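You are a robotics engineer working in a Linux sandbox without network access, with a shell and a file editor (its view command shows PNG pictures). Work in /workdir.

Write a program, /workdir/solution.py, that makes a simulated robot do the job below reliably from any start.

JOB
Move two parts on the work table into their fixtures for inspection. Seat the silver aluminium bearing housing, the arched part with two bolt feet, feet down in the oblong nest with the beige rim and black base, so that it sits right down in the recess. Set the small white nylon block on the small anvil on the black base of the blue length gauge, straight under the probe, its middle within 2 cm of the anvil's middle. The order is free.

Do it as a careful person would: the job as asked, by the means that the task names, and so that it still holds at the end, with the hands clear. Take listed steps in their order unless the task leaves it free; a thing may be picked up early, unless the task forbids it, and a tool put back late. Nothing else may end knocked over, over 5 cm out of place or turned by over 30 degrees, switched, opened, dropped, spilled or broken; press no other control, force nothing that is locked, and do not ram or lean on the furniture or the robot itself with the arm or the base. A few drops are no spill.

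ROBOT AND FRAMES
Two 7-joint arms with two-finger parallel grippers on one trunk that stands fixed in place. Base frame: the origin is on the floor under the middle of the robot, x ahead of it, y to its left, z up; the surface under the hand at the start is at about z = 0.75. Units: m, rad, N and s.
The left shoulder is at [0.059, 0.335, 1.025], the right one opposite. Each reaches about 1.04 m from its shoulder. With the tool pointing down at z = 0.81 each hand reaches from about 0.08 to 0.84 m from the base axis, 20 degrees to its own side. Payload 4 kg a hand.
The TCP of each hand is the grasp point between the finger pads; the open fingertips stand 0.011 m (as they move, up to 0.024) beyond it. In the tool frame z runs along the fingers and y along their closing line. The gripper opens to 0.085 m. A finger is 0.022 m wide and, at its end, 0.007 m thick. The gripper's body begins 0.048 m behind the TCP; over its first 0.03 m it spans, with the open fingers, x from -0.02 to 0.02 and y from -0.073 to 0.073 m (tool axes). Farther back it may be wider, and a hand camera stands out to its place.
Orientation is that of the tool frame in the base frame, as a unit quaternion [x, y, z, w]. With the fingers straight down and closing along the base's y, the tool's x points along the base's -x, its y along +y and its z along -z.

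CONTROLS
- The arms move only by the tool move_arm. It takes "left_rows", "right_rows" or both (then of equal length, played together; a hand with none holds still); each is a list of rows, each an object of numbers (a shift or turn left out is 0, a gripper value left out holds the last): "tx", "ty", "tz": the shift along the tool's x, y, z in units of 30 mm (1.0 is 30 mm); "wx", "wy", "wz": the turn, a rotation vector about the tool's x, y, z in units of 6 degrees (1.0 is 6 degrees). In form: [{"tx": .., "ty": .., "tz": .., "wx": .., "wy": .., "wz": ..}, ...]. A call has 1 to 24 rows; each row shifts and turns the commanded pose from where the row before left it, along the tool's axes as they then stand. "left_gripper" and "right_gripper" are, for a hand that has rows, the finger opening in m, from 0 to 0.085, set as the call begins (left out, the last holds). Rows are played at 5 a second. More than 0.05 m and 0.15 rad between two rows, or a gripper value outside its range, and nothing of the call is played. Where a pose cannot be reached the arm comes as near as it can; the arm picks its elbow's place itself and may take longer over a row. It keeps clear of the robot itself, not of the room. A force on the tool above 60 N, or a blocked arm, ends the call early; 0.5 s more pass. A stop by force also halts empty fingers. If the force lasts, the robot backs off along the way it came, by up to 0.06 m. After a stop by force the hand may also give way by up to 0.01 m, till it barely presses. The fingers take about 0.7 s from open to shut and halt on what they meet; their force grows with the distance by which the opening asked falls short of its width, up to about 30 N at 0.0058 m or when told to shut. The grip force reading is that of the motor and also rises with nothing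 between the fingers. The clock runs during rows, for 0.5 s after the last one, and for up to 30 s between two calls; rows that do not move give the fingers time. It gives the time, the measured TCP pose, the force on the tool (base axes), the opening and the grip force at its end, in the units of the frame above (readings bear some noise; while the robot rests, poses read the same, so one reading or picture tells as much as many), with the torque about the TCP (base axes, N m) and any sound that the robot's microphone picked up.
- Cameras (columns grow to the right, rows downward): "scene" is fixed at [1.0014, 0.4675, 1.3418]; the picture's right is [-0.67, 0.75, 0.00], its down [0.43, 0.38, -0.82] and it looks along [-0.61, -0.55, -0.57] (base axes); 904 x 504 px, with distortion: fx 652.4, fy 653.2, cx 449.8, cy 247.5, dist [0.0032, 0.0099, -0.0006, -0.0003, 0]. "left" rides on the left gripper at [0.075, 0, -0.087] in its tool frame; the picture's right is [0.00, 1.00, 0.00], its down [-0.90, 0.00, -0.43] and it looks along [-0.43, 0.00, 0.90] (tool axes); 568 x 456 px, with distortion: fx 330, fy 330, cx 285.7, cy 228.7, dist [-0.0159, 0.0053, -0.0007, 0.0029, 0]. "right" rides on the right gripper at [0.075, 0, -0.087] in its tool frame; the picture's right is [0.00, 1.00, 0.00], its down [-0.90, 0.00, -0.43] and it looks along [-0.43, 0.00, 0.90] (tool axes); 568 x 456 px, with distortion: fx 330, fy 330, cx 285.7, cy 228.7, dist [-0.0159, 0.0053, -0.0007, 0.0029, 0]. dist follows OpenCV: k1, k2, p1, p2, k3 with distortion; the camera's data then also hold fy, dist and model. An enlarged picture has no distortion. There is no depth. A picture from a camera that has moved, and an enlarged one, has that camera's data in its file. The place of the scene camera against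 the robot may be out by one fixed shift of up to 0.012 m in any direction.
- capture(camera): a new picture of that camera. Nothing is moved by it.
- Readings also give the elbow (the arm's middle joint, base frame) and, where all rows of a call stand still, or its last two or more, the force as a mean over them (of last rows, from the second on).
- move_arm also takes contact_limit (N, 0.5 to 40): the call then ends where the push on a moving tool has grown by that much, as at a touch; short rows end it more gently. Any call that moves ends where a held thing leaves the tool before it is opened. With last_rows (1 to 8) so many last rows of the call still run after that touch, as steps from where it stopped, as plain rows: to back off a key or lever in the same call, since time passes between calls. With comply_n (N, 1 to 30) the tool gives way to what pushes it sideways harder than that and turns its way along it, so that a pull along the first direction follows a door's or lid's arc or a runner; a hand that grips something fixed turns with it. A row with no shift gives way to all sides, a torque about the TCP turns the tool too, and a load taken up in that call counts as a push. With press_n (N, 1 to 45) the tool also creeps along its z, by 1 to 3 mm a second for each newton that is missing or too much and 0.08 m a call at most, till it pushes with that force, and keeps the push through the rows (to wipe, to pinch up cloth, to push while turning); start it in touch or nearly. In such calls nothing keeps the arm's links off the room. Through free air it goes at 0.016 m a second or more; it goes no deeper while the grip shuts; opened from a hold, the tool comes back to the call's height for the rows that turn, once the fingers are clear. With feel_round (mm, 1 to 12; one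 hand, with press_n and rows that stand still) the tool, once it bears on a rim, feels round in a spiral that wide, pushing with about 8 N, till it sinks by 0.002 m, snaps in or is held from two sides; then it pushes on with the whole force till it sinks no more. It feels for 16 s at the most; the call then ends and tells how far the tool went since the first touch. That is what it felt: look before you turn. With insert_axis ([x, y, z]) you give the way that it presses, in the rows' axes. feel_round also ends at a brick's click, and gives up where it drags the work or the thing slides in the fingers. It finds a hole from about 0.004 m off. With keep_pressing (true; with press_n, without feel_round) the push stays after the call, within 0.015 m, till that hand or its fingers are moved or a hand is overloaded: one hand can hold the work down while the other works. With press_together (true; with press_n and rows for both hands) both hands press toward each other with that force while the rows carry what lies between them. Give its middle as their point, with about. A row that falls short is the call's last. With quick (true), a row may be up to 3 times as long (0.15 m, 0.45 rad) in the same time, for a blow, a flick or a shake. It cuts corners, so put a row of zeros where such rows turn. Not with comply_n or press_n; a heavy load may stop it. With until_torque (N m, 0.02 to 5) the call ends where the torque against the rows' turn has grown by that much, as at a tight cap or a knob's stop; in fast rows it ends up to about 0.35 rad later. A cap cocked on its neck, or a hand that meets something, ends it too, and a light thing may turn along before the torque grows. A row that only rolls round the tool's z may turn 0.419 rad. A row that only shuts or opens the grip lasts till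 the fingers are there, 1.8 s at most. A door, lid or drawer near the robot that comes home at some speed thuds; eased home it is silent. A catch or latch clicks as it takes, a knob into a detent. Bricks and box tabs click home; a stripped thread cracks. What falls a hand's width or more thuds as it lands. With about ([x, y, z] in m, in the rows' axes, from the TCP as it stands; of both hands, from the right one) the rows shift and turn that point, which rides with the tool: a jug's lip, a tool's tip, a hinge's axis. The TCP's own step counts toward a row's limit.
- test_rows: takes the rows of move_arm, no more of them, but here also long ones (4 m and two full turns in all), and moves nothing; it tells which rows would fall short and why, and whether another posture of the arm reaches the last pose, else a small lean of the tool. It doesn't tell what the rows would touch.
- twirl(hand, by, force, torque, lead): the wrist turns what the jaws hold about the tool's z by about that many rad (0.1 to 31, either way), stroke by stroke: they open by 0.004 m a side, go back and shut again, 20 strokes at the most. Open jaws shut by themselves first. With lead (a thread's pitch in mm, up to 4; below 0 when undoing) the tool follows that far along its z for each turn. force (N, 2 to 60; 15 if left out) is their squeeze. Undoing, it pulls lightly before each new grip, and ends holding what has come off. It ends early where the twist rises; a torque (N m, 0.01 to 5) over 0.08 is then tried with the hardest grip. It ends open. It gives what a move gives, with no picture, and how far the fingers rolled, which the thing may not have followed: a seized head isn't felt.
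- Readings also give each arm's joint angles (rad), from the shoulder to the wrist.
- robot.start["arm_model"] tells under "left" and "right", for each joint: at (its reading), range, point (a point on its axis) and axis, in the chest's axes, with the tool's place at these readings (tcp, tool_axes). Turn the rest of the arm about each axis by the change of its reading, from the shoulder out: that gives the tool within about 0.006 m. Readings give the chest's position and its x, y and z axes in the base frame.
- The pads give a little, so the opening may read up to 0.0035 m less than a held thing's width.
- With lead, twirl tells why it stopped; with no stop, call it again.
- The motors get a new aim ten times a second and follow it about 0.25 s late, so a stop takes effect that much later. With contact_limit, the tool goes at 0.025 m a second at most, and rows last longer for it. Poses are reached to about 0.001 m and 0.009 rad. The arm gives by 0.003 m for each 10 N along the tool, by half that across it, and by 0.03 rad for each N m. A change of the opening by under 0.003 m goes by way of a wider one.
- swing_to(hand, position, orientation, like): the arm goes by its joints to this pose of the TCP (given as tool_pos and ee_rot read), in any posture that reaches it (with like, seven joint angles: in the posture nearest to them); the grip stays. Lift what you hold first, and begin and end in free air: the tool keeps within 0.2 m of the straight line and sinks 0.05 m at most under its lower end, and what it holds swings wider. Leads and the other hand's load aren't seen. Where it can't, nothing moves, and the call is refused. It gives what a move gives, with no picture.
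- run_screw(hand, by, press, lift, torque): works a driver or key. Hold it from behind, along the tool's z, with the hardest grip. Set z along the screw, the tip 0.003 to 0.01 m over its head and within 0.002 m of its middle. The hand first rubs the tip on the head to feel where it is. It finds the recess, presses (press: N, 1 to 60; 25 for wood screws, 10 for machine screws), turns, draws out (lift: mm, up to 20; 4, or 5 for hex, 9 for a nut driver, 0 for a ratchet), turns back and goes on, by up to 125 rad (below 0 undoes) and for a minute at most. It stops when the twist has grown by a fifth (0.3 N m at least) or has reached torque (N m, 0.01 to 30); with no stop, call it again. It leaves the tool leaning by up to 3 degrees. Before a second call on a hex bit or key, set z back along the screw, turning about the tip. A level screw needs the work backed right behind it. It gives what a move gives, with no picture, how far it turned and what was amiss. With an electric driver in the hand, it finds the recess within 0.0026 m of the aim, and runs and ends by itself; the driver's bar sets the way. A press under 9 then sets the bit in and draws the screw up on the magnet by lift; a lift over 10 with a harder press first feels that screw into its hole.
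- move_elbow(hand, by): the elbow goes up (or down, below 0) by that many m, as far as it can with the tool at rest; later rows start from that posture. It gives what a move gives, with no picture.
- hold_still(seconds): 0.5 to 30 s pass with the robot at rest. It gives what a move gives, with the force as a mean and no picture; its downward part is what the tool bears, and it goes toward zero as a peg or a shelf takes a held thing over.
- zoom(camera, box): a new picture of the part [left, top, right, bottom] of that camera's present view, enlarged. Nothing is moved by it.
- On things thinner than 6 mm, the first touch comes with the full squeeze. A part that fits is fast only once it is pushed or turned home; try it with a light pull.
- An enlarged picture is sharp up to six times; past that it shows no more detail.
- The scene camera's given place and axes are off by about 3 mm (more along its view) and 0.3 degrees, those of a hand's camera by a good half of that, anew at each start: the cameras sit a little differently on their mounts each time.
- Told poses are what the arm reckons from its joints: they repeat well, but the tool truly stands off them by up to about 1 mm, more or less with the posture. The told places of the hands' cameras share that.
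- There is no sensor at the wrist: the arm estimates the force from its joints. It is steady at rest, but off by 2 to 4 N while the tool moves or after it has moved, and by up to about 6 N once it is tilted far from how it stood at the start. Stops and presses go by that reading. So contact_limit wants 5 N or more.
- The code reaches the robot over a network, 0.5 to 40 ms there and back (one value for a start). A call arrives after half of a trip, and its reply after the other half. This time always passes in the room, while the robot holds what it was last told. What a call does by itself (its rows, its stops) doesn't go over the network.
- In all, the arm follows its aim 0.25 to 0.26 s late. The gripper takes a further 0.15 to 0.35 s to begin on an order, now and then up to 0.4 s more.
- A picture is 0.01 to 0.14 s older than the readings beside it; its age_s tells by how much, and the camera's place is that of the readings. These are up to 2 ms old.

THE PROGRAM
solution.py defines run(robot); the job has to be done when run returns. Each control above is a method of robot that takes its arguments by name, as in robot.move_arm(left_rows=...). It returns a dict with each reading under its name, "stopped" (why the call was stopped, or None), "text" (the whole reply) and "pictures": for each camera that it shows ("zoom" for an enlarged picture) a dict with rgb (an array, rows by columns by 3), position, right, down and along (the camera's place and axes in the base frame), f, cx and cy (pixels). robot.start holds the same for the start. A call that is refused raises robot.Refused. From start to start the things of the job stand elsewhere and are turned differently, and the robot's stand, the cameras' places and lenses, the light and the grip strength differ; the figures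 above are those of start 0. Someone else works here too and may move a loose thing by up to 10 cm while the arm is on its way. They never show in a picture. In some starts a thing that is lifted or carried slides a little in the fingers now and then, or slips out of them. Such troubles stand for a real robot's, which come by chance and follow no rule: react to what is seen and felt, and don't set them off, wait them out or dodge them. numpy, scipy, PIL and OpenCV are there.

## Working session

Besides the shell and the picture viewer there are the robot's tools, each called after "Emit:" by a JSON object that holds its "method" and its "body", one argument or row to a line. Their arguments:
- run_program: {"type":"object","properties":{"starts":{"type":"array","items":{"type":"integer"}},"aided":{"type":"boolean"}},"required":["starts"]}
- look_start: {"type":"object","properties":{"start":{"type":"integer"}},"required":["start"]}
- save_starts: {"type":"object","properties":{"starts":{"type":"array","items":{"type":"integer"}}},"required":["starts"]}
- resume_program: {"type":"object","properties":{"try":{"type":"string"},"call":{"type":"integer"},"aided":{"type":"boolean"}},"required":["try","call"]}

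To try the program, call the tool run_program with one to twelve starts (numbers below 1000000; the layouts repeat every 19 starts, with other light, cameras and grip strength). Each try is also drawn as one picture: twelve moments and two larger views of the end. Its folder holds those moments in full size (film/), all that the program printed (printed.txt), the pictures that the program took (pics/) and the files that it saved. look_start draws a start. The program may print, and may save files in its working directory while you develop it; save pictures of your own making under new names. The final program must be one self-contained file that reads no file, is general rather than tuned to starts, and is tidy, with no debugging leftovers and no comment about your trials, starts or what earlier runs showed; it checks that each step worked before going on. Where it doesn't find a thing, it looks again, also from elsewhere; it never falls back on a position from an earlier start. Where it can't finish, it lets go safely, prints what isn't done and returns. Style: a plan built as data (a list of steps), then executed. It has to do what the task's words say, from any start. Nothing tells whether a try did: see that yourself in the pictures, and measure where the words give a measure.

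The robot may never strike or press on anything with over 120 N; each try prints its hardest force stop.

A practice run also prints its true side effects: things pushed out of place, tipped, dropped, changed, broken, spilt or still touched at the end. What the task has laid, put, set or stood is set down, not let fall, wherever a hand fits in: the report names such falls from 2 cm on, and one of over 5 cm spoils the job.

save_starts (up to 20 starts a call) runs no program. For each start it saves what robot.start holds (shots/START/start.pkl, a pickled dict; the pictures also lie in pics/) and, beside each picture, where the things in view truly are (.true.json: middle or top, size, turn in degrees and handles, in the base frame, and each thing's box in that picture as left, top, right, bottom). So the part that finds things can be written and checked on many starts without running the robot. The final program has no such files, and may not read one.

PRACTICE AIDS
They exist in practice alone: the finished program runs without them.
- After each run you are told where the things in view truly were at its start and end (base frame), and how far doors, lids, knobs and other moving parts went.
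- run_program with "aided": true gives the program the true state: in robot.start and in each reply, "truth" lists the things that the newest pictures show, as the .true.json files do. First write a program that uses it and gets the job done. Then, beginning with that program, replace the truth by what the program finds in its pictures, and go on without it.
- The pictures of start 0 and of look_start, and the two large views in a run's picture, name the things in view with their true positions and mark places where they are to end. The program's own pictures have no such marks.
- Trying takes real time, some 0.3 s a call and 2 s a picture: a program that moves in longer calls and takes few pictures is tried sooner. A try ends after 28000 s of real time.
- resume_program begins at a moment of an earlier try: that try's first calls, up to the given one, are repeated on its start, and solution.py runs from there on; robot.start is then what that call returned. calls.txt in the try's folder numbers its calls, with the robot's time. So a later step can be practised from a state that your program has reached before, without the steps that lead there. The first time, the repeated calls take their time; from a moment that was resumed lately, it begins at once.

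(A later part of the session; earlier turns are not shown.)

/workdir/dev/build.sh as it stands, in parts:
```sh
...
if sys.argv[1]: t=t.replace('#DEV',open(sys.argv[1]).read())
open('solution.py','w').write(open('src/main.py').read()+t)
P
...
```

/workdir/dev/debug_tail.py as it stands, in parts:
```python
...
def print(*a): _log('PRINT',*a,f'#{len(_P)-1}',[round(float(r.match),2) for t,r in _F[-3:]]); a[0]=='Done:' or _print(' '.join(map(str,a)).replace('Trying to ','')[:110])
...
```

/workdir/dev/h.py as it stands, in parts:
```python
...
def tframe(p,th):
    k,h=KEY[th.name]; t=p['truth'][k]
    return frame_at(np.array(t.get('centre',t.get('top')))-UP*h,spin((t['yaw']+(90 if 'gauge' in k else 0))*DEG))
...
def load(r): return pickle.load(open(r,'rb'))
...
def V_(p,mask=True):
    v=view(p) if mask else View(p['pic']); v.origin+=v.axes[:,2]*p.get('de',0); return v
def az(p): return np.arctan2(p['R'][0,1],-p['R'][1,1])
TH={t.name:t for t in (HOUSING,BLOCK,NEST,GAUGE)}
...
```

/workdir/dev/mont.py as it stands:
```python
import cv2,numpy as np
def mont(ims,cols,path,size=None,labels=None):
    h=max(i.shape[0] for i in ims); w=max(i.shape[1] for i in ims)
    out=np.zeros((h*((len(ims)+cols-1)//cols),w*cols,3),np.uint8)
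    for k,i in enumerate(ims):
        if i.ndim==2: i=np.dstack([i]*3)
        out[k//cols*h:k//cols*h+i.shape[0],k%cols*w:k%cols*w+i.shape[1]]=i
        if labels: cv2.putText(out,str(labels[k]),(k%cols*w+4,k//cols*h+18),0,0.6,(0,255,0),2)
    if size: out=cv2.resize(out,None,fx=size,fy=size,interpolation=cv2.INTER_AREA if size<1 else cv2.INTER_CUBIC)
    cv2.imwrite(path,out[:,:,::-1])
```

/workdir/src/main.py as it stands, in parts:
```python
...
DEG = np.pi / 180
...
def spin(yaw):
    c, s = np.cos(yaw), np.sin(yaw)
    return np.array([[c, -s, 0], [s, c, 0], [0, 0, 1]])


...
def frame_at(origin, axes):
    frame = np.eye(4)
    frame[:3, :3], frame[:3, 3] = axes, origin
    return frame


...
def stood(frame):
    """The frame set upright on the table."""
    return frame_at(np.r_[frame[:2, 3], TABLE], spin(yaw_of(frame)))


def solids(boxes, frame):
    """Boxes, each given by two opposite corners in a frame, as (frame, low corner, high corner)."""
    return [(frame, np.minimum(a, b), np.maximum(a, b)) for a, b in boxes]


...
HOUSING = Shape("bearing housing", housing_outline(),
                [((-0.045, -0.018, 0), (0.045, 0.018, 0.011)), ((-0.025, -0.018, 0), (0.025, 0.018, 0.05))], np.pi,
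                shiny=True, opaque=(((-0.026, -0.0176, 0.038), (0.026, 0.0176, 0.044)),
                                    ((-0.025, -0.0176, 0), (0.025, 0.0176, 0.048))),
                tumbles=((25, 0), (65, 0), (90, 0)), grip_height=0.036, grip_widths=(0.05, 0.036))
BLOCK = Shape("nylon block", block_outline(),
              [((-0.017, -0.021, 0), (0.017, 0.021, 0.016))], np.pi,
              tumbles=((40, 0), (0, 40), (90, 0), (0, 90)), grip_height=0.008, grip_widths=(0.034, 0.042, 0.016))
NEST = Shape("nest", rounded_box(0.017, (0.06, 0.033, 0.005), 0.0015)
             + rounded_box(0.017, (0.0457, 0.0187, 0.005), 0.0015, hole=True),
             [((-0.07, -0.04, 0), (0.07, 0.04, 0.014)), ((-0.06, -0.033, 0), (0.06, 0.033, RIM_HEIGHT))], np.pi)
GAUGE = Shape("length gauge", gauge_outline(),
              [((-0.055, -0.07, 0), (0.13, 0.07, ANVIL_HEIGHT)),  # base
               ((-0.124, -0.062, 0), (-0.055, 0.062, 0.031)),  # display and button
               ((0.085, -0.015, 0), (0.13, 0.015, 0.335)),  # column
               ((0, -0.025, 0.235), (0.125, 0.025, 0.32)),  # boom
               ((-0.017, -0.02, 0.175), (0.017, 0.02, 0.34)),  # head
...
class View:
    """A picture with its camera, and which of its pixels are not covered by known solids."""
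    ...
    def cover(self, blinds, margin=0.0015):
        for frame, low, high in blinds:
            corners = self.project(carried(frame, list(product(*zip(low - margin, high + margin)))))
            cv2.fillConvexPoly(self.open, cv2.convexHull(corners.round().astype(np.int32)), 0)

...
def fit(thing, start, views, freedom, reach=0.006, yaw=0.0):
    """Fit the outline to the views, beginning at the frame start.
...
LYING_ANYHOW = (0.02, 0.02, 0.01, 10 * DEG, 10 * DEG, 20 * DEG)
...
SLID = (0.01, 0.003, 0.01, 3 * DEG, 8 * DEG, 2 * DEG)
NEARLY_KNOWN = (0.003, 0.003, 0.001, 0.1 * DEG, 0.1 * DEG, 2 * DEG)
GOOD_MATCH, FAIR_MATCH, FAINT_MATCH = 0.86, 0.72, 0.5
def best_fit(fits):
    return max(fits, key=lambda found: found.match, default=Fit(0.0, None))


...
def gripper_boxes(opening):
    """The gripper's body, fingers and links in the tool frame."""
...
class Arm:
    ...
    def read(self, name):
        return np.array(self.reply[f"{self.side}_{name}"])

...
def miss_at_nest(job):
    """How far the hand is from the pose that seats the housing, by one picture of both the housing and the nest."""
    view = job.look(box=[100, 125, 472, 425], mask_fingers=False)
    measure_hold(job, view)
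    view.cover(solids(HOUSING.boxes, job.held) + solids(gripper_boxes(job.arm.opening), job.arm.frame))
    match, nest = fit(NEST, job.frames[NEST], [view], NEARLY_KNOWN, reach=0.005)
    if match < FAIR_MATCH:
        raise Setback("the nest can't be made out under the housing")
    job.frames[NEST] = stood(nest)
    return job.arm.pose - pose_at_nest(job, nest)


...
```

View /workdir/dev/a.png

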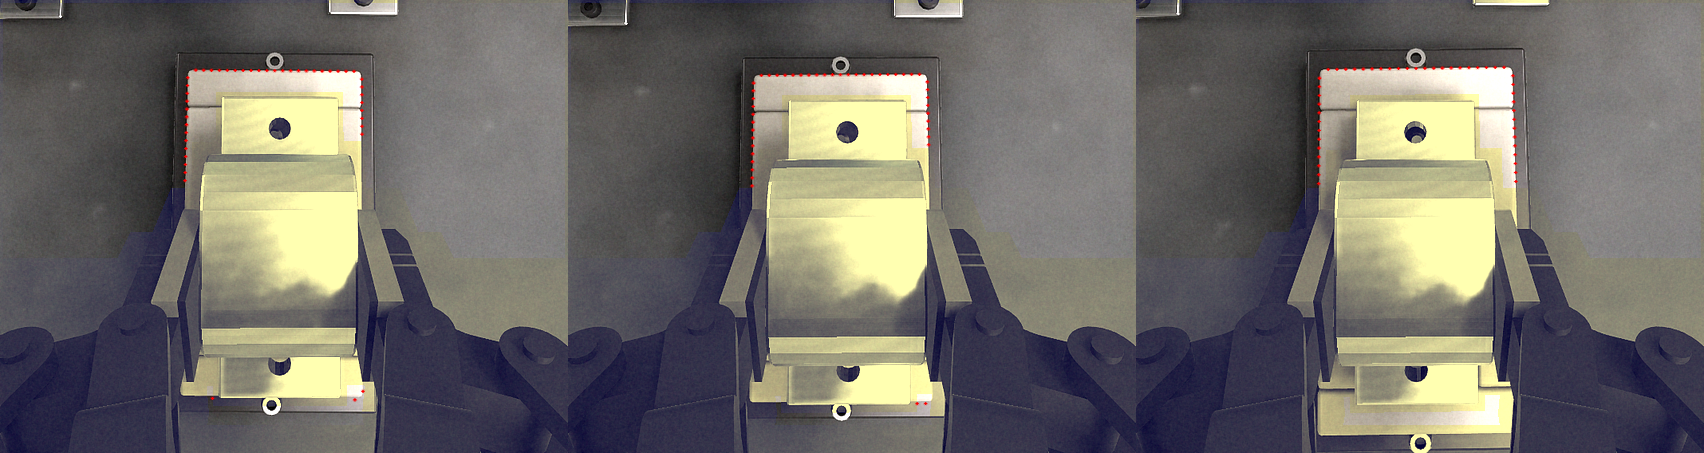

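```bash
cd /workdir; cat dev/debug_tail.py; cat > dev/t_nest2.py <<'E'
from h import *
import json,collections
from PIL import Image
from multiprocessing import Pool
C=np.column_stack([(0,1,0),(-0.902,0,-0.432),(-0.432,0,0.902)])
def cases():
    for r in sorted(glob.glob('/workdir/runs/0[01][0169]_*/P.pkl')):
        if '/001_' in r: continue
        P=[p for p in load(r) if p['pic']['f']>400 and 'frames' in p]
        for p in P[:2]:
            v=V_(p,False); H=fit(HOUSING,p['frames']['bearing housing'],[v],SLID,0.005,az(p))
            T=tframe(p,HOUSING); H2=fit(HOUSING,T,[v],SLID,0.005,az(p)); H=best_fit([H,H2])
            v.cover(solids(HOUSING.boxes,H.frame)+solids(gripper_boxes(p['w']),frame_at(p['pos'],p['R'])))
            yield r.split('/')[3],v,p['frames']['nest'],tframe(p,NEST)
    for n in ('066_zoom','095_zoom'):
        run='014_start1907'
        d=json.load(open(f'/workdir/runs/{run}/pics/{n}.json')); d['rgb']=np.array(Image.open(f'/workdir/runs/{run}/pics/{n}.png').convert('RGB'))
        v=View(d); R=v.axes@C.T; T=frame_at(v.origin-R@(0.075,0,-0.087),R)
        H=best_fit(fit(HOUSING,frame_at((0.63,-0.12,z),spin(90*DEG)),[v],SLID,0.005,-90*DEG) for z in (0.762,0.775,0.794))
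        v.cover(solids(HOUSING.boxes,H.frame)+solids(gripper_boxes(0.036),T))
        N=frame_at((0.63,-0.12,0.75),spin(90*DEG)); yield run,v,N,N
def one(c):
    name,v,N,T=c
    m0,F0=fit(NEST,N,[v],NEARLY_KNOWN,reach=0.005)
    out=[]
    for reach in (0.005,0.007,0.009,0.012):
        bad=0;rej=0;n=0
        for dx,dy in product((-6,-3,0,3,6),repeat=2):
            S=stood(F0); S[:2,3]+=(dx/1e3,dy/1e3)
            m,F=fit(NEST,S,[v],NEARLY_KNOWN,reach=reach)
            wrong=np.linalg.norm((F-F0)[:2,3])>0.001
            bad+=wrong and m>FAIR_MATCH; rej+=m<FAIR_MATCH
        out.append((int(bad),int(rej)))
    return name,round(float(m0),2),(F0-N)[:3,3]*1000,out
cs=list(cases())
with Pool(8) as pool: R=pool.map(one,cs)
for r in R: print(*r)
print(np.sum([r[3] for r in R],0))
E
nproc; time python3 dev/t_nest2.py
```

```text
# ======== development wrapper ========
import pickle, sys, time as _time, traceback
_run=run; _LOG=[]; _P=[]; _T={}; _J=[]; _t=[0]
np.set_printoptions(precision=3,suppress=True,linewidth=220)
def _who():
    f=sys._getframe(2); n=[]
    while f and f.f_code.co_name not in('execute','_dev'):
        if not f.f_code.co_name.startswith(('_','<')) and f.f_code.co_name not in('move','look','run'): n.append(f.f_code.co_name)
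        f=f.f_back
    return '/'.join(n[::-1][:4])
def _log(*a): _LOG.append(f'{_t[0]:6.1f} '+' '.join(map(str,a)))
_KEY={'nylon block':('white nylon block',.008),'bearing housing':('aluminium bearing housing',.025),'nest':('housing nest_top',.012),'length gauge':('gauge anvil_top',.035)}
def _fr(th,F):
    if F is None: return 'None'
    k,h=_KEY[th.name]; c=carried(F,UP*h); s=f'{th.name[:7]} {c} yaw {yaw_of(F)/DEG:.1f} lean {lean_of(F)/DEG:.1f}'
    if k in _T: t=_T[k]; s+=f" ERR {((c-t.get('centre',t.get('top')))*1000).round(1)} truelean {t.get('tilt')}"
    return s
class _Proxy:
    def __init__(s,r): s._r=r; s.start=r.start; s.Refused=r.Refused
    def __getattr__(s,name):
        def _call(**kw):
            try: r=getattr(s._r,name)(**kw)
            except s._r.Refused as e: _log(_who(),name,'REFUSED',e); raise
            for t in r.get('truth',[]):
                if 'spigot' in t['name'] and t['centre'][2]>.775: continue
                _T[t['name']+('_top' if 'top' in t else '')]=t
            j=_J[0]; a=j.arm
            if name in('capture','zoom'):
                _P.append(dict(tag=_who(),t=_t[0],pic=list(r['pictures'].values())[0],truth=dict(_T),pos=a.frame[:3,3],R=a.frame[:3,:3],w=a.opening,de=j.depth_error[a.side],hold=j.hold,part=j.part and j.part.name,frames={k.name:v for k,v in j.frames.items()},clutter=list(j.clutter)))
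            elif 'time' in r:
                _t[0]=r['time']; sd='right' if 'right_rows' in kw or kw.get('hand')=='right' else 'left'; R=Rotation.from_quat(r[sd+'_ee_rot']).as_matrix()
                _log(' .',_who(),sd[0],np.array(r[sd+'_tool_pos']),round(np.arctan2(R[0,1],-R[1,1])/DEG),round(np.arctan2(R[2,0],-R[2,2])/DEG),'q',np.round(r[sd+'_joint angles'],1),'ez',round(r[sd+'_elbow'][2],2),'F',r[sd+'_wrist_force'],'w',r[sd+'_opening'],(r['stopped'] or '')[:60])
            return r
        return _call
def _wrap(name,post):
    f=globals()[name]
    def _g(*a,**k):
        r=f(*a,**k); post(r,*a,**k); return r
    globals()[name]=_g
_F=[]
_wrap('fit',lambda r,th,*a,**k:_F.append((th,r)))
def _ms(th):
    m=[round(float(r.match),2) for t,r in _F if t.name==th.name]; _F[:]=[x for x in _F if x[0].name!=th.name]; return f'm0 {m[0]} n{len(m)} top {sorted(m)[::-1][:3]}' if len(m)>1 else f'm {m}'
_wrap('find_part',lambda r,part,*a,**k:_log('FIND',f'#{len(_P)-1}',_fr(part,r.frame if r.match>.72 else None),_ms(part)))
_wrap('find_spigots',lambda r,*a:_log('SPIG',[x[0][:2,3] for x in r[::2]],sorted([round(float(x.match),2) for t,x in _F if t is SPIGOT])[::-1][:8],_ms(SPIGOT)[:0],'N',_ms(NEST),'G',_ms(GAUGE),'de',round(_J[0].depth_error['left']*1000,1)))
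_wrap('find_large_clutter',lambda r,*a:_log('CLUT',[(x[0][:2,3],x[2][:2],round(yaw_of(x[0])/DEG)) for x in r[::2]]))
_wrap('choose_grasp',lambda r,j:_log('GRASP',round(j.grasp.cost,1),j.grasp.arm.side,j.grasp.pose[:3],j.grasp.pose[3:]/DEG,j.grasp[3:]))
_wrap('track',lambda r,j,*a:_log('TRACK',f'#{len(_P)-1}',(r*1000).round(1),_ms(j.part)))
_wrap('measure_hold',lambda r,j,*a,**k:_log('HOLD',f'#{len(_P)-1}','slid',round(r*1000,1),'lt',round(j.level_tilt()/DEG,1),_fr(j.part,j.held),_ms(j.part)))
_wrap('pose_at_nest',lambda r,j,n:_log('MISS',((j.arm.pose-r)*[1000,1000,1000,1/DEG,1/DEG]).round(2),_ms(NEST)))
_wrap('offset_in',lambda r,j,f:_log('OFFSET',(r[:3,3]*1000).round(1),round(lean_of(r)/DEG,1),_ms(f)))
_Job=Job
def Job(r): _J.append(_Job(r)); return _J[0]
_print=print
def print(*a): _log('PRINT',*a,f'#{len(_P)-1}',[round(float(r.match),2) for t,r in _F[-3:]]); a[0]=='Done:' or _print(' '.join(map(str,a)).replace('Trying to ','')[:110])
def _dev(robot): _run(robot)
#DEV
def run(robot):
    try: _dev(_Proxy(robot))
    except Exception: _log(traceback.format_exc()); raise
    finally:
        open('log.txt','w').write('\n'.join(_LOG)+'\n'); pickle.dump(_P[:220],open('P.pkl','wb'))
2
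006_start4 0.94 [ 0.02 -0.3  -1.62] [(0, 14), (0, 0), (0, 0), (0, 0)]
006_start4 0.94 [ 0.16 -0.13 -1.34] [(0, 15), (0, 0), (0, 0), (0, 0)]
009_start0 0.93 [-3.1   0.01 -0.22] [(11, 5), (0, 0), (0, 0), (0, 0)]
009_start0 0.94 [ 0.17  0.23 -0.16] [(6, 10), (0, 0), (0, 0), (0, 0)]
009_start1 0.93 [-1.26  1.3  -1.19] [(7, 11), (2, 10), (0, 5), (0, 3)]
009_start1 0.94 [-0.22 -0.08 -1.37] [(0, 17), (0, 8), (0, 4), (0, 0)]
009_start11 0.94 [-0.5  -1.09 -0.11] [(10, 6), (0, 0), (0, 0), (0, 0)]
009_start11 0.94 [-0.   -0.02 -0.38] [(4, 12), (0, 0), (0, 0), (0, 0)]
009_start16 0.93 [-0.11  1.3  -0.01] [(11, 3), (0, 0), (0, 0), (0, 0)]
009_start16 0.94 [-0.23 -0.23 -0.01] [(1, 13), (0, 0), (0, 0), (0, 0)]
009_start3 0.93 [-1.64 -0.1  -1.02] [(13, 4), (3, 0), (1, 0), (1, 0)]
009_start3 0.94 [ 0.28 -0.02 -0.59] [(0, 13), (0, 0), (0, 0), (0, 0)]
009_start9 0.94 [ 1.14 -1.52 -0.23] [(4, 12), (0, 0), (0, 0), (0, 0)]
009_start9 0.94 [-0.3  -0.14 -0.03] [(4, 9), (0, 0), (0, 0), (0, 0)]
010_start10 0.94 [ 0.35  1.03 -1.22] [(5, 10), (0, 0), (0, 0), (0, 0)]
010_start10 0.94 [ 0.04 -0.01 -1.03] [(0, 12), (0, 0), (0, 0), (0, 0)]
010_start12 0.94 [-0.75 -0.13 -1.06] [(9, 7), (0, 1), (0, 0), (0, 0)]
010_start12 0.94 [ 0.13  0.22 -1.31] [(1, 10), (0, 0), (0, 0), (0, 0)]
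010_start13 0.94 [-1.32 -1.87 -1.04] [(8, 8), (0, 0), (0, 0), (0, 0)]
010_start13 0.94 [-0.04 -0.05 -1.39] [(3, 10), (0, 0), (0, 0), (0, 0)]
010_start14 0.93 [-1.34  1.64 -0.97] [(14, 2), (4, 0), (2, 0), (0, 0)]
010_start14 0.94 [-0.12 -0.11 -1.1 ] [(0, 11), (0, 0), (0, 0), (0, 0)]
010_start15 0.87 [-0.61  2.06 -1.02] [(17, 3), (12, 0), (5, 0), (5, 0)]
010_start15 0.94 [-0.02 -0.4  -3.27] [(3, 6), (0, 0), (0, 0), (0, 0)]
010_start17 0.94 [-0.53 -1.35 -0.66] [(7, 7), (0, 0), (0, 0), (0, 0)]
010_start17 0.94 [ 0.11 -0.14 -0.68] [(0, 12), (0, 0), (0, 0), (0, 0)]
010_start18 0.94 [-0.05 -1.24 -0.02] [(8, 6), (0, 0), (0, 0), (0, 0)]
010_start18 0.94 [ 0.14 -0.34  0.23] [(0, 14), (0, 0), (0, 0), (0, 0)]
010_start2 0.93 [ 0.08  1.82 -0.81] [(11, 2), (0, 0), (0, 0), (0, 0)]
010_start2 0.94 [ 0.09  0.26 -0.95] [(0, 14), (0, 0), (0, 0), (0, 0)]
010_start5 0.94 [ 0.91 -1.45 -0.59] [(4, 10), (0, 0), (0, 0), (0, 0)]
010_start5 0.94 [-0.02  0.18 -0.59] [(6, 8), (0, 0), (0, 0), (0, 0)]
010_start6 0.94 [-0.27 -1.44 -0.42] [(12, 4), (0, 0), (0, 0), (0, 0)]
010_start6 0.96 [-0.08  0.35 -0.81] [(3, 10), (0, 0), (0, 0), (0, 0)]
010_start7 0.92 [-0.55 -0.25 -0.74] [(8, 4), (0, 0), (0, 0), (0, 0)]
010_start7 0.95 [ 0.18 -0.08 -0.86] [(0, 6), (0, 5), (0, 0), (0, 0)]
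010_start8 0.94 [ 2.12 -2.11 -0.82] [(10, 2), (0, 0), (0, 0), (0, 0)]
010_start8 0.94 [-0.16 -0.12 -1.03] [(0, 13), (0, 0), (0, 0), (0, 0)]
011_start13 0.94 [-1.15 -1.96 -1.31] [(8, 8), (0, 0), (0, 0), (0, 0)]
011_start13 0.94 [-0.02  0.01 -1.63] [(6, 8), (0, 2), (0, 0), (0, 0)]
011_start16 0.93 [-0.09  1.27  0.93] [(11, 5), (0, 0), (0, 0), (0, 0)]
011_start16 0.94 [-0.58  0.45  0.91] [(0, 15), (0, 0), (0, 0), (0, 0)]
011_start5 0.94 [ 0.8  -1.21 -0.74] [(8, 4), (0, 0), (0, 0), (0, 0)]
011_start5 0.94 [ 0.29  0.07 -0.62] [(0, 14), (0, 0), (0, 0), (0, 0)]
014_start1907 0.92 [ 1.99  1.73 -1.83] [(15, 4), (7, 0), (3, 0), (1, 0)]
014_start1907 0.94 [ 2.19  1.47 -2.1 ] [(0, 13), (0, 0), (0, 0), (0, 0)]
[[248 406]
 [ 28  26]
 [ 11   9]
 [  7   3]]
real	0m36.821s
user	1m4.217s
sys	0m0.985s
```

```bash
cd /workdir; cat > dev/t_nest3.py <<'E'
from h import *
from multiprocessing import Pool
def cases():
    for r in sorted(glob.glob('/workdir/runs/0[01][069]_*/P.pkl')):
        P=load(r)
        for tag,part,fx in (('housing_is_seated',HOUSING,NEST),('block_is_on_anvil',BLOCK,GAUGE)):
            Q=[p for p in P if p['tag'].startswith(tag)][-2:]
            vs=[V_(p) for p in Q]
            H=fit(part,tframe(Q[-1],part),vs,LYING_ANYHOW)
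            for v in vs: v.cover(solids(part.boxes,H.frame))
            yield r.split('/')[3],fx.name,vs,Q[-1]['frames'][fx.name],H.frame
def one(c):
    name,fx,vs,N,H=c; fx=TH[fx]
    m0,F0=fit(fx,N,vs,NEARLY_KNOWN,reach=0.005)
    out=[]
    for reach in (0.005,0.007,0.009,0.012):
        bad=0;rej=0;n=0
        for dx,dy in product((-5,-2.5,0,2.5,5),repeat=2):
            S=stood(F0); S[:2,3]+=(dx/1e3,dy/1e3)
            m,F=fit(fx,S,vs,NEARLY_KNOWN,reach=reach)
            wrong=np.linalg.norm((F-F0)[:3,3])>0.001
            bad+=wrong and m>FAIR_MATCH; rej+=m<FAIR_MATCH
        out.append((int(bad),int(rej)))
    return name,fx.name,round(float(m0),2),(F0-N)[:3,3]*1000,(np.linalg.inv(F0)@H)[:3,3]*1000,out
cs=list(cases())
with Pool(2) as pool: R=pool.map(one,cs)
for k in ('nest','length gauge'):
    for r in R:
        if r[1]==k: print(*r)
    print(np.sum([r[-1] for r in R if r[1]==k],0))
E
time python3 dev/t_nest3.py; for n in 1900 1905 1909; do echo == $n; cat runs/014_start$n/printed.txt | grep -v Done; ls runs/014_start$n/pics/*left.png | xargs -n1 basename | head -24| tr '\n' ' '; done
```

```text
006_start4 nest 0.99 [-0.04 -0.02 -1.11] [ 0.   -0.18 11.09] [(0, 0), (0, 0), (0, 0), (0, 0)]
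009_start0 nest 0.99 [ 0.74 -0.78  0.18] [ 0.16  0.09 11.29] [(0, 0), (0, 0), (0, 0), (0, 0)]
009_start1 nest 0.99 [ 0.35 -1.4  -0.68] [ 0.01 -0.18 11.15] [(0, 0), (0, 0), (0, 0), (0, 0)]
009_start11 nest 0.99 [-0.44 -0.32 -0.4 ] [ 0.17  0.04 11.52] [(0, 0), (0, 0), (0, 0), (0, 0)]
009_start16 nest 0.99 [-0.36 -0.94  0.15] [ 0.27 -0.1  11.36] [(0, 0), (0, 0), (0, 0), (0, 0)]
009_start3 nest 0.99 [ 1.16 -0.26 -0.98] [ 0.02 -0.04 11.25] [(0, 0), (0, 0), (0, 0), (0, 0)]
009_start9 nest 0.99 [-0.12  0.43 -0.02] [-0.07  0.15 11.13] [(0, 0), (0, 0), (0, 0), (0, 0)]
010_start10 nest 0.99 [-0.42 -0.52 -1.23] [ 0.12  0.13 11.18] [(0, 0), (0, 0), (0, 0), (0, 0)]
010_start12 nest 0.99 [ 1.22 -0.6  -0.92] [-0.15 -0.01 10.94] [(0, 0), (0, 0), (0, 0), (0, 0)]
010_start13 nest 0.99 [ 1.28  1.07 -0.44] [ 0.06  0.18 10.91] [(0, 0), (0, 0), (0, 0), (0, 0)]
010_start14 nest 0.99 [ 0.57 -1.03 -0.59] [-0.27 -0.1  10.31] [(0, 0), (0, 0), (0, 0), (0, 0)]
010_start15 nest 0.99 [ 0.66 -0.99 -2.57] [-0.   -0.17 10.94] [(0, 0), (0, 0), (0, 0), (0, 0)]
010_start17 nest 0.99 [ 0.42  0.26 -0.12] [-0.13  0.05 11.1 ] [(0, 0), (0, 0), (0, 0), (0, 0)]
010_start18 nest 0.98 [-0.49  0.73  0.52] [-0.65  0.16 12.53] [(0, 0), (0, 0), (0, 0), (0, 0)]
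010_start2 nest 0.99 [-0.46 -1.66 -0.61] [-0.14 -0.18 11.52] [(0, 0), (0, 0), (0, 0), (0, 0)]
010_start5 nest 0.99 [-1.04  0.43 -0.58] [ 0.1  -0.07 10.9 ] [(0, 0), (0, 0), (0, 0), (0, 0)]
010_start6 nest 0.99 [ 0.43  1.09 -0.26] [-0.14 -0.22 11.54] [(0, 0), (0, 0), (0, 0), (0, 0)]
010_start7 nest 0.99 [ 0.43  0.3  -0.54] [-0.49 -0.17 10.98] [(0, 0), (0, 0), (0, 0), (0, 0)]
010_start8 nest 0.99 [-1.67  0.78 -0.7 ] [-0.05  0.17 11.49] [(0, 0), (0, 0), (0, 0), (0, 0)]
[[0 0]
 [0 0]
 [0 0]
 [0 0]]
006_start4 length gauge 0.77 [ 0.84 -0.96  0.06] [-1.27  2.77 33.96] [(0, 0), (0, 0), (0, 0), (0, 0)]
009_start0 length gauge 0.79 [-2.26 -0.38  0.8 ] [ 3.28  0.68 35.67] [(0, 0), (0, 0), (0, 0), (0, 0)]
009_start1 length gauge 0.78 [-0.41  0.94 -0.55] [ 1.75 -0.58 34.91] [(0, 1), (0, 0), (0, 0), (0, 0)]
009_start11 length gauge 0.79 [-0.79 -1.4   0.73] [ 1.59  2.26 34.82] [(0, 0), (0, 0), (0, 0), (0, 0)]
009_start16 length gauge 0.78 [-0.52  0.19  0.69] [ 0.67 -0.43 34.94] [(0, 0), (0, 0), (0, 0), (0, 0)]
009_start3 length gauge 0.79 [-0.37  0.19 -0.16] [ 1.61 -1.78 35.78] [(0, 0), (0, 0), (0, 0), (0, 0)]
009_start9 length gauge 0.79 [ 1.1  -1.15  0.55] [ 0.5   0.01 34.44] [(0, 0), (0, 0), (0, 0), (0, 0)]
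010_start10 length gauge 0.78 [0.52 0.51 0.  ] [-1.76 -0.44 33.78] [(0, 0), (0, 0), (0, 0), (0, 0)]
010_start12 length gauge 0.8 [ 0.27  0.32 -0.51] [-1.95 -0.23 35.18] [(0, 0), (0, 0), (0, 0), (0, 0)]
010_start13 length gauge 0.8 [-0.9  -1.16 -0.08] [ 2.    0.93 34.8 ] [(0, 0), (0, 0), (0, 0), (0, 0)]
010_start14 length gauge 0.79 [-0.86  2.06 -0.32] [ 1.11 -1.42 35.2 ] [(0, 0), (0, 0), (0, 0), (0, 0)]
010_start15 length gauge 0.78 [ 0.41 -0.14 -0.67] [-0.62 -0.02 33.41] [(0, 0), (0, 0), (0, 0), (0, 0)]
010_start17 length gauge 0.77 [-0.97 -0.52 -0.15] [ 1.67  0.92 34.92] [(0, 0), (0, 0), (0, 0), (0, 0)]
010_start18 length gauge 0.82 [-0.41 -0.12  0.18] [ 3.12 -0.68 35.69] [(0, 0), (0, 0), (0, 0), (0, 0)]
010_start2 length gauge 0.78 [-0.28 -0.11  0.35] [ 0.17  0.69 34.47] [(0, 0), (0, 0), (0, 0), (0, 0)]
010_start5 length gauge 0.79 [ 0.84 -0.85  0.21] [ 0.12  0.71 34.74] [(0, 0), (0, 0), (0, 0), (0, 0)]
010_start6 length gauge 0.79 [-0.41 -0.12  0.99] [ 0.74 -0.91 34.06] [(0, 0), (0, 0), (0, 0), (0, 0)]
010_start7 length gauge 0.83 [ 0.91  1.14 -0.73] [-0.04 -3.12 36.31] [(0, 0), (0, 0), (0, 0), (0, 0)]
010_start8 length gauge 0.78 [-0.23 -1.67  0.13] [ 2.42  1.92 34.51] [(0, 0), (0, 0), (0, 0), (0, 0)]
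[[0 1]
 [0 0]
 [0 0]
 [0 0]]
== 1900
Trying to set the nylon block on the anvil: the block has to be grasped anew to pass under the probe
  while setting it down: the fingers don't hold the nylon block by its sides
000_left.png 006_left.png 008_left.png 011_left.png 013_left.png 016_left.png 018_left.png 045_left.png 047_left.png 050_left.png 052_left.png 054_left.png 057_left.png 059_left.png 062_left.png 068_left.png 070_left.png 072_left.png 075_left.png 077_left.png 080_left.png 082_left.png 084_left.png 088_left.png == 1905
Trying to set the nylon block on the anvil: the fingers don't hold the nylon block by its sides
000_left.png 006_left.png 008_left.png 011_left.png 013_left.png 016_left.png 018_left.png 020_left.png 023_left.png 025_left.png 034_left.png 036_left.png 038_left.png 041_left.png 043_left.png 045_left.png 048_left.png 051_left.png 057_left.png 059_left.png 062_left.png 064_left.png 067_left.png 069_left.png == 1909
Trying to set the nylon block on the anvil: the fingers don't hold the nylon block by its sides
000_left.png 006_left.png 008_left.png 011_left.png 013_left.png 016_left.png 018_left.png 021_left.png 023_left.png 025_left.png 034_left.png 036_left.png 039_left.png 041_left.png 044_left.png 046_left.png 048_left.png 051_left.png 057_left.png 059_left.png 065_left.png 067_left.png 070_left.png 072_left.png 
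real	0m52.804s
user	1m29.803s
sys	0m0.660s
xargs: basename: terminated by signal 13
xargs: basename: terminated by signal 13
xargs: basename: terminated by signal 13
```

```bash
cd /workdir; python3 - <<'E'
import glob,cv2,numpy as np
rows=[]
for n in (1900,1905,1909):
    fs=sorted(glob.glob(f'runs/014_start{n}/pics/*left.png'))[8:14]
    r=[]
    for f in fs:
        im=cv2.imread(f)[130:456,120:450]; im=cv2.convertScaleAbs(im,alpha=1.3); im=cv2.resize(im,None,fx=.85,fy=.85)
        cv2.putText(im,f'{n} '+f.split('/')[-1][:3],(4,16),0,.55,(0,255,255),1); r.append(im)
    rows.append(np.hstack(r))
cv2.imwrite('dev/b.png',np.vstack(rows))
E
```

```text
(no output)
```

View /workdir/dev/b.png

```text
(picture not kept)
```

```bash
cd /workdir; cmp solution.py src/main.py && echo same-before
python3 - <<'E'
s=open('src/main.py').read()
old="fit(NEST, job.frames[NEST], [view], NEARLY_KNOWN, reach=0.005)"
print(s.count(old))
open('src/main.py','w').write(s.replace(old,old.replace('0.005','0.012')))
E
cp src/main.py solution.py; cp src/main.py src/main_v3.py; diff src/main_v2.py solution.py; python3 -c "import solution" && echo ok; ls runs | tail -2
```

```text
same-before
1
1024c1024
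<     match, nest = fit(NEST, job.frames[NEST], [view], NEARLY_KNOWN, reach=0.005)
---
>     match, nest = fit(NEST, job.frames[NEST], [view], NEARLY_KNOWN, reach=0.012)
ok
014_start1908
014_start1909
```

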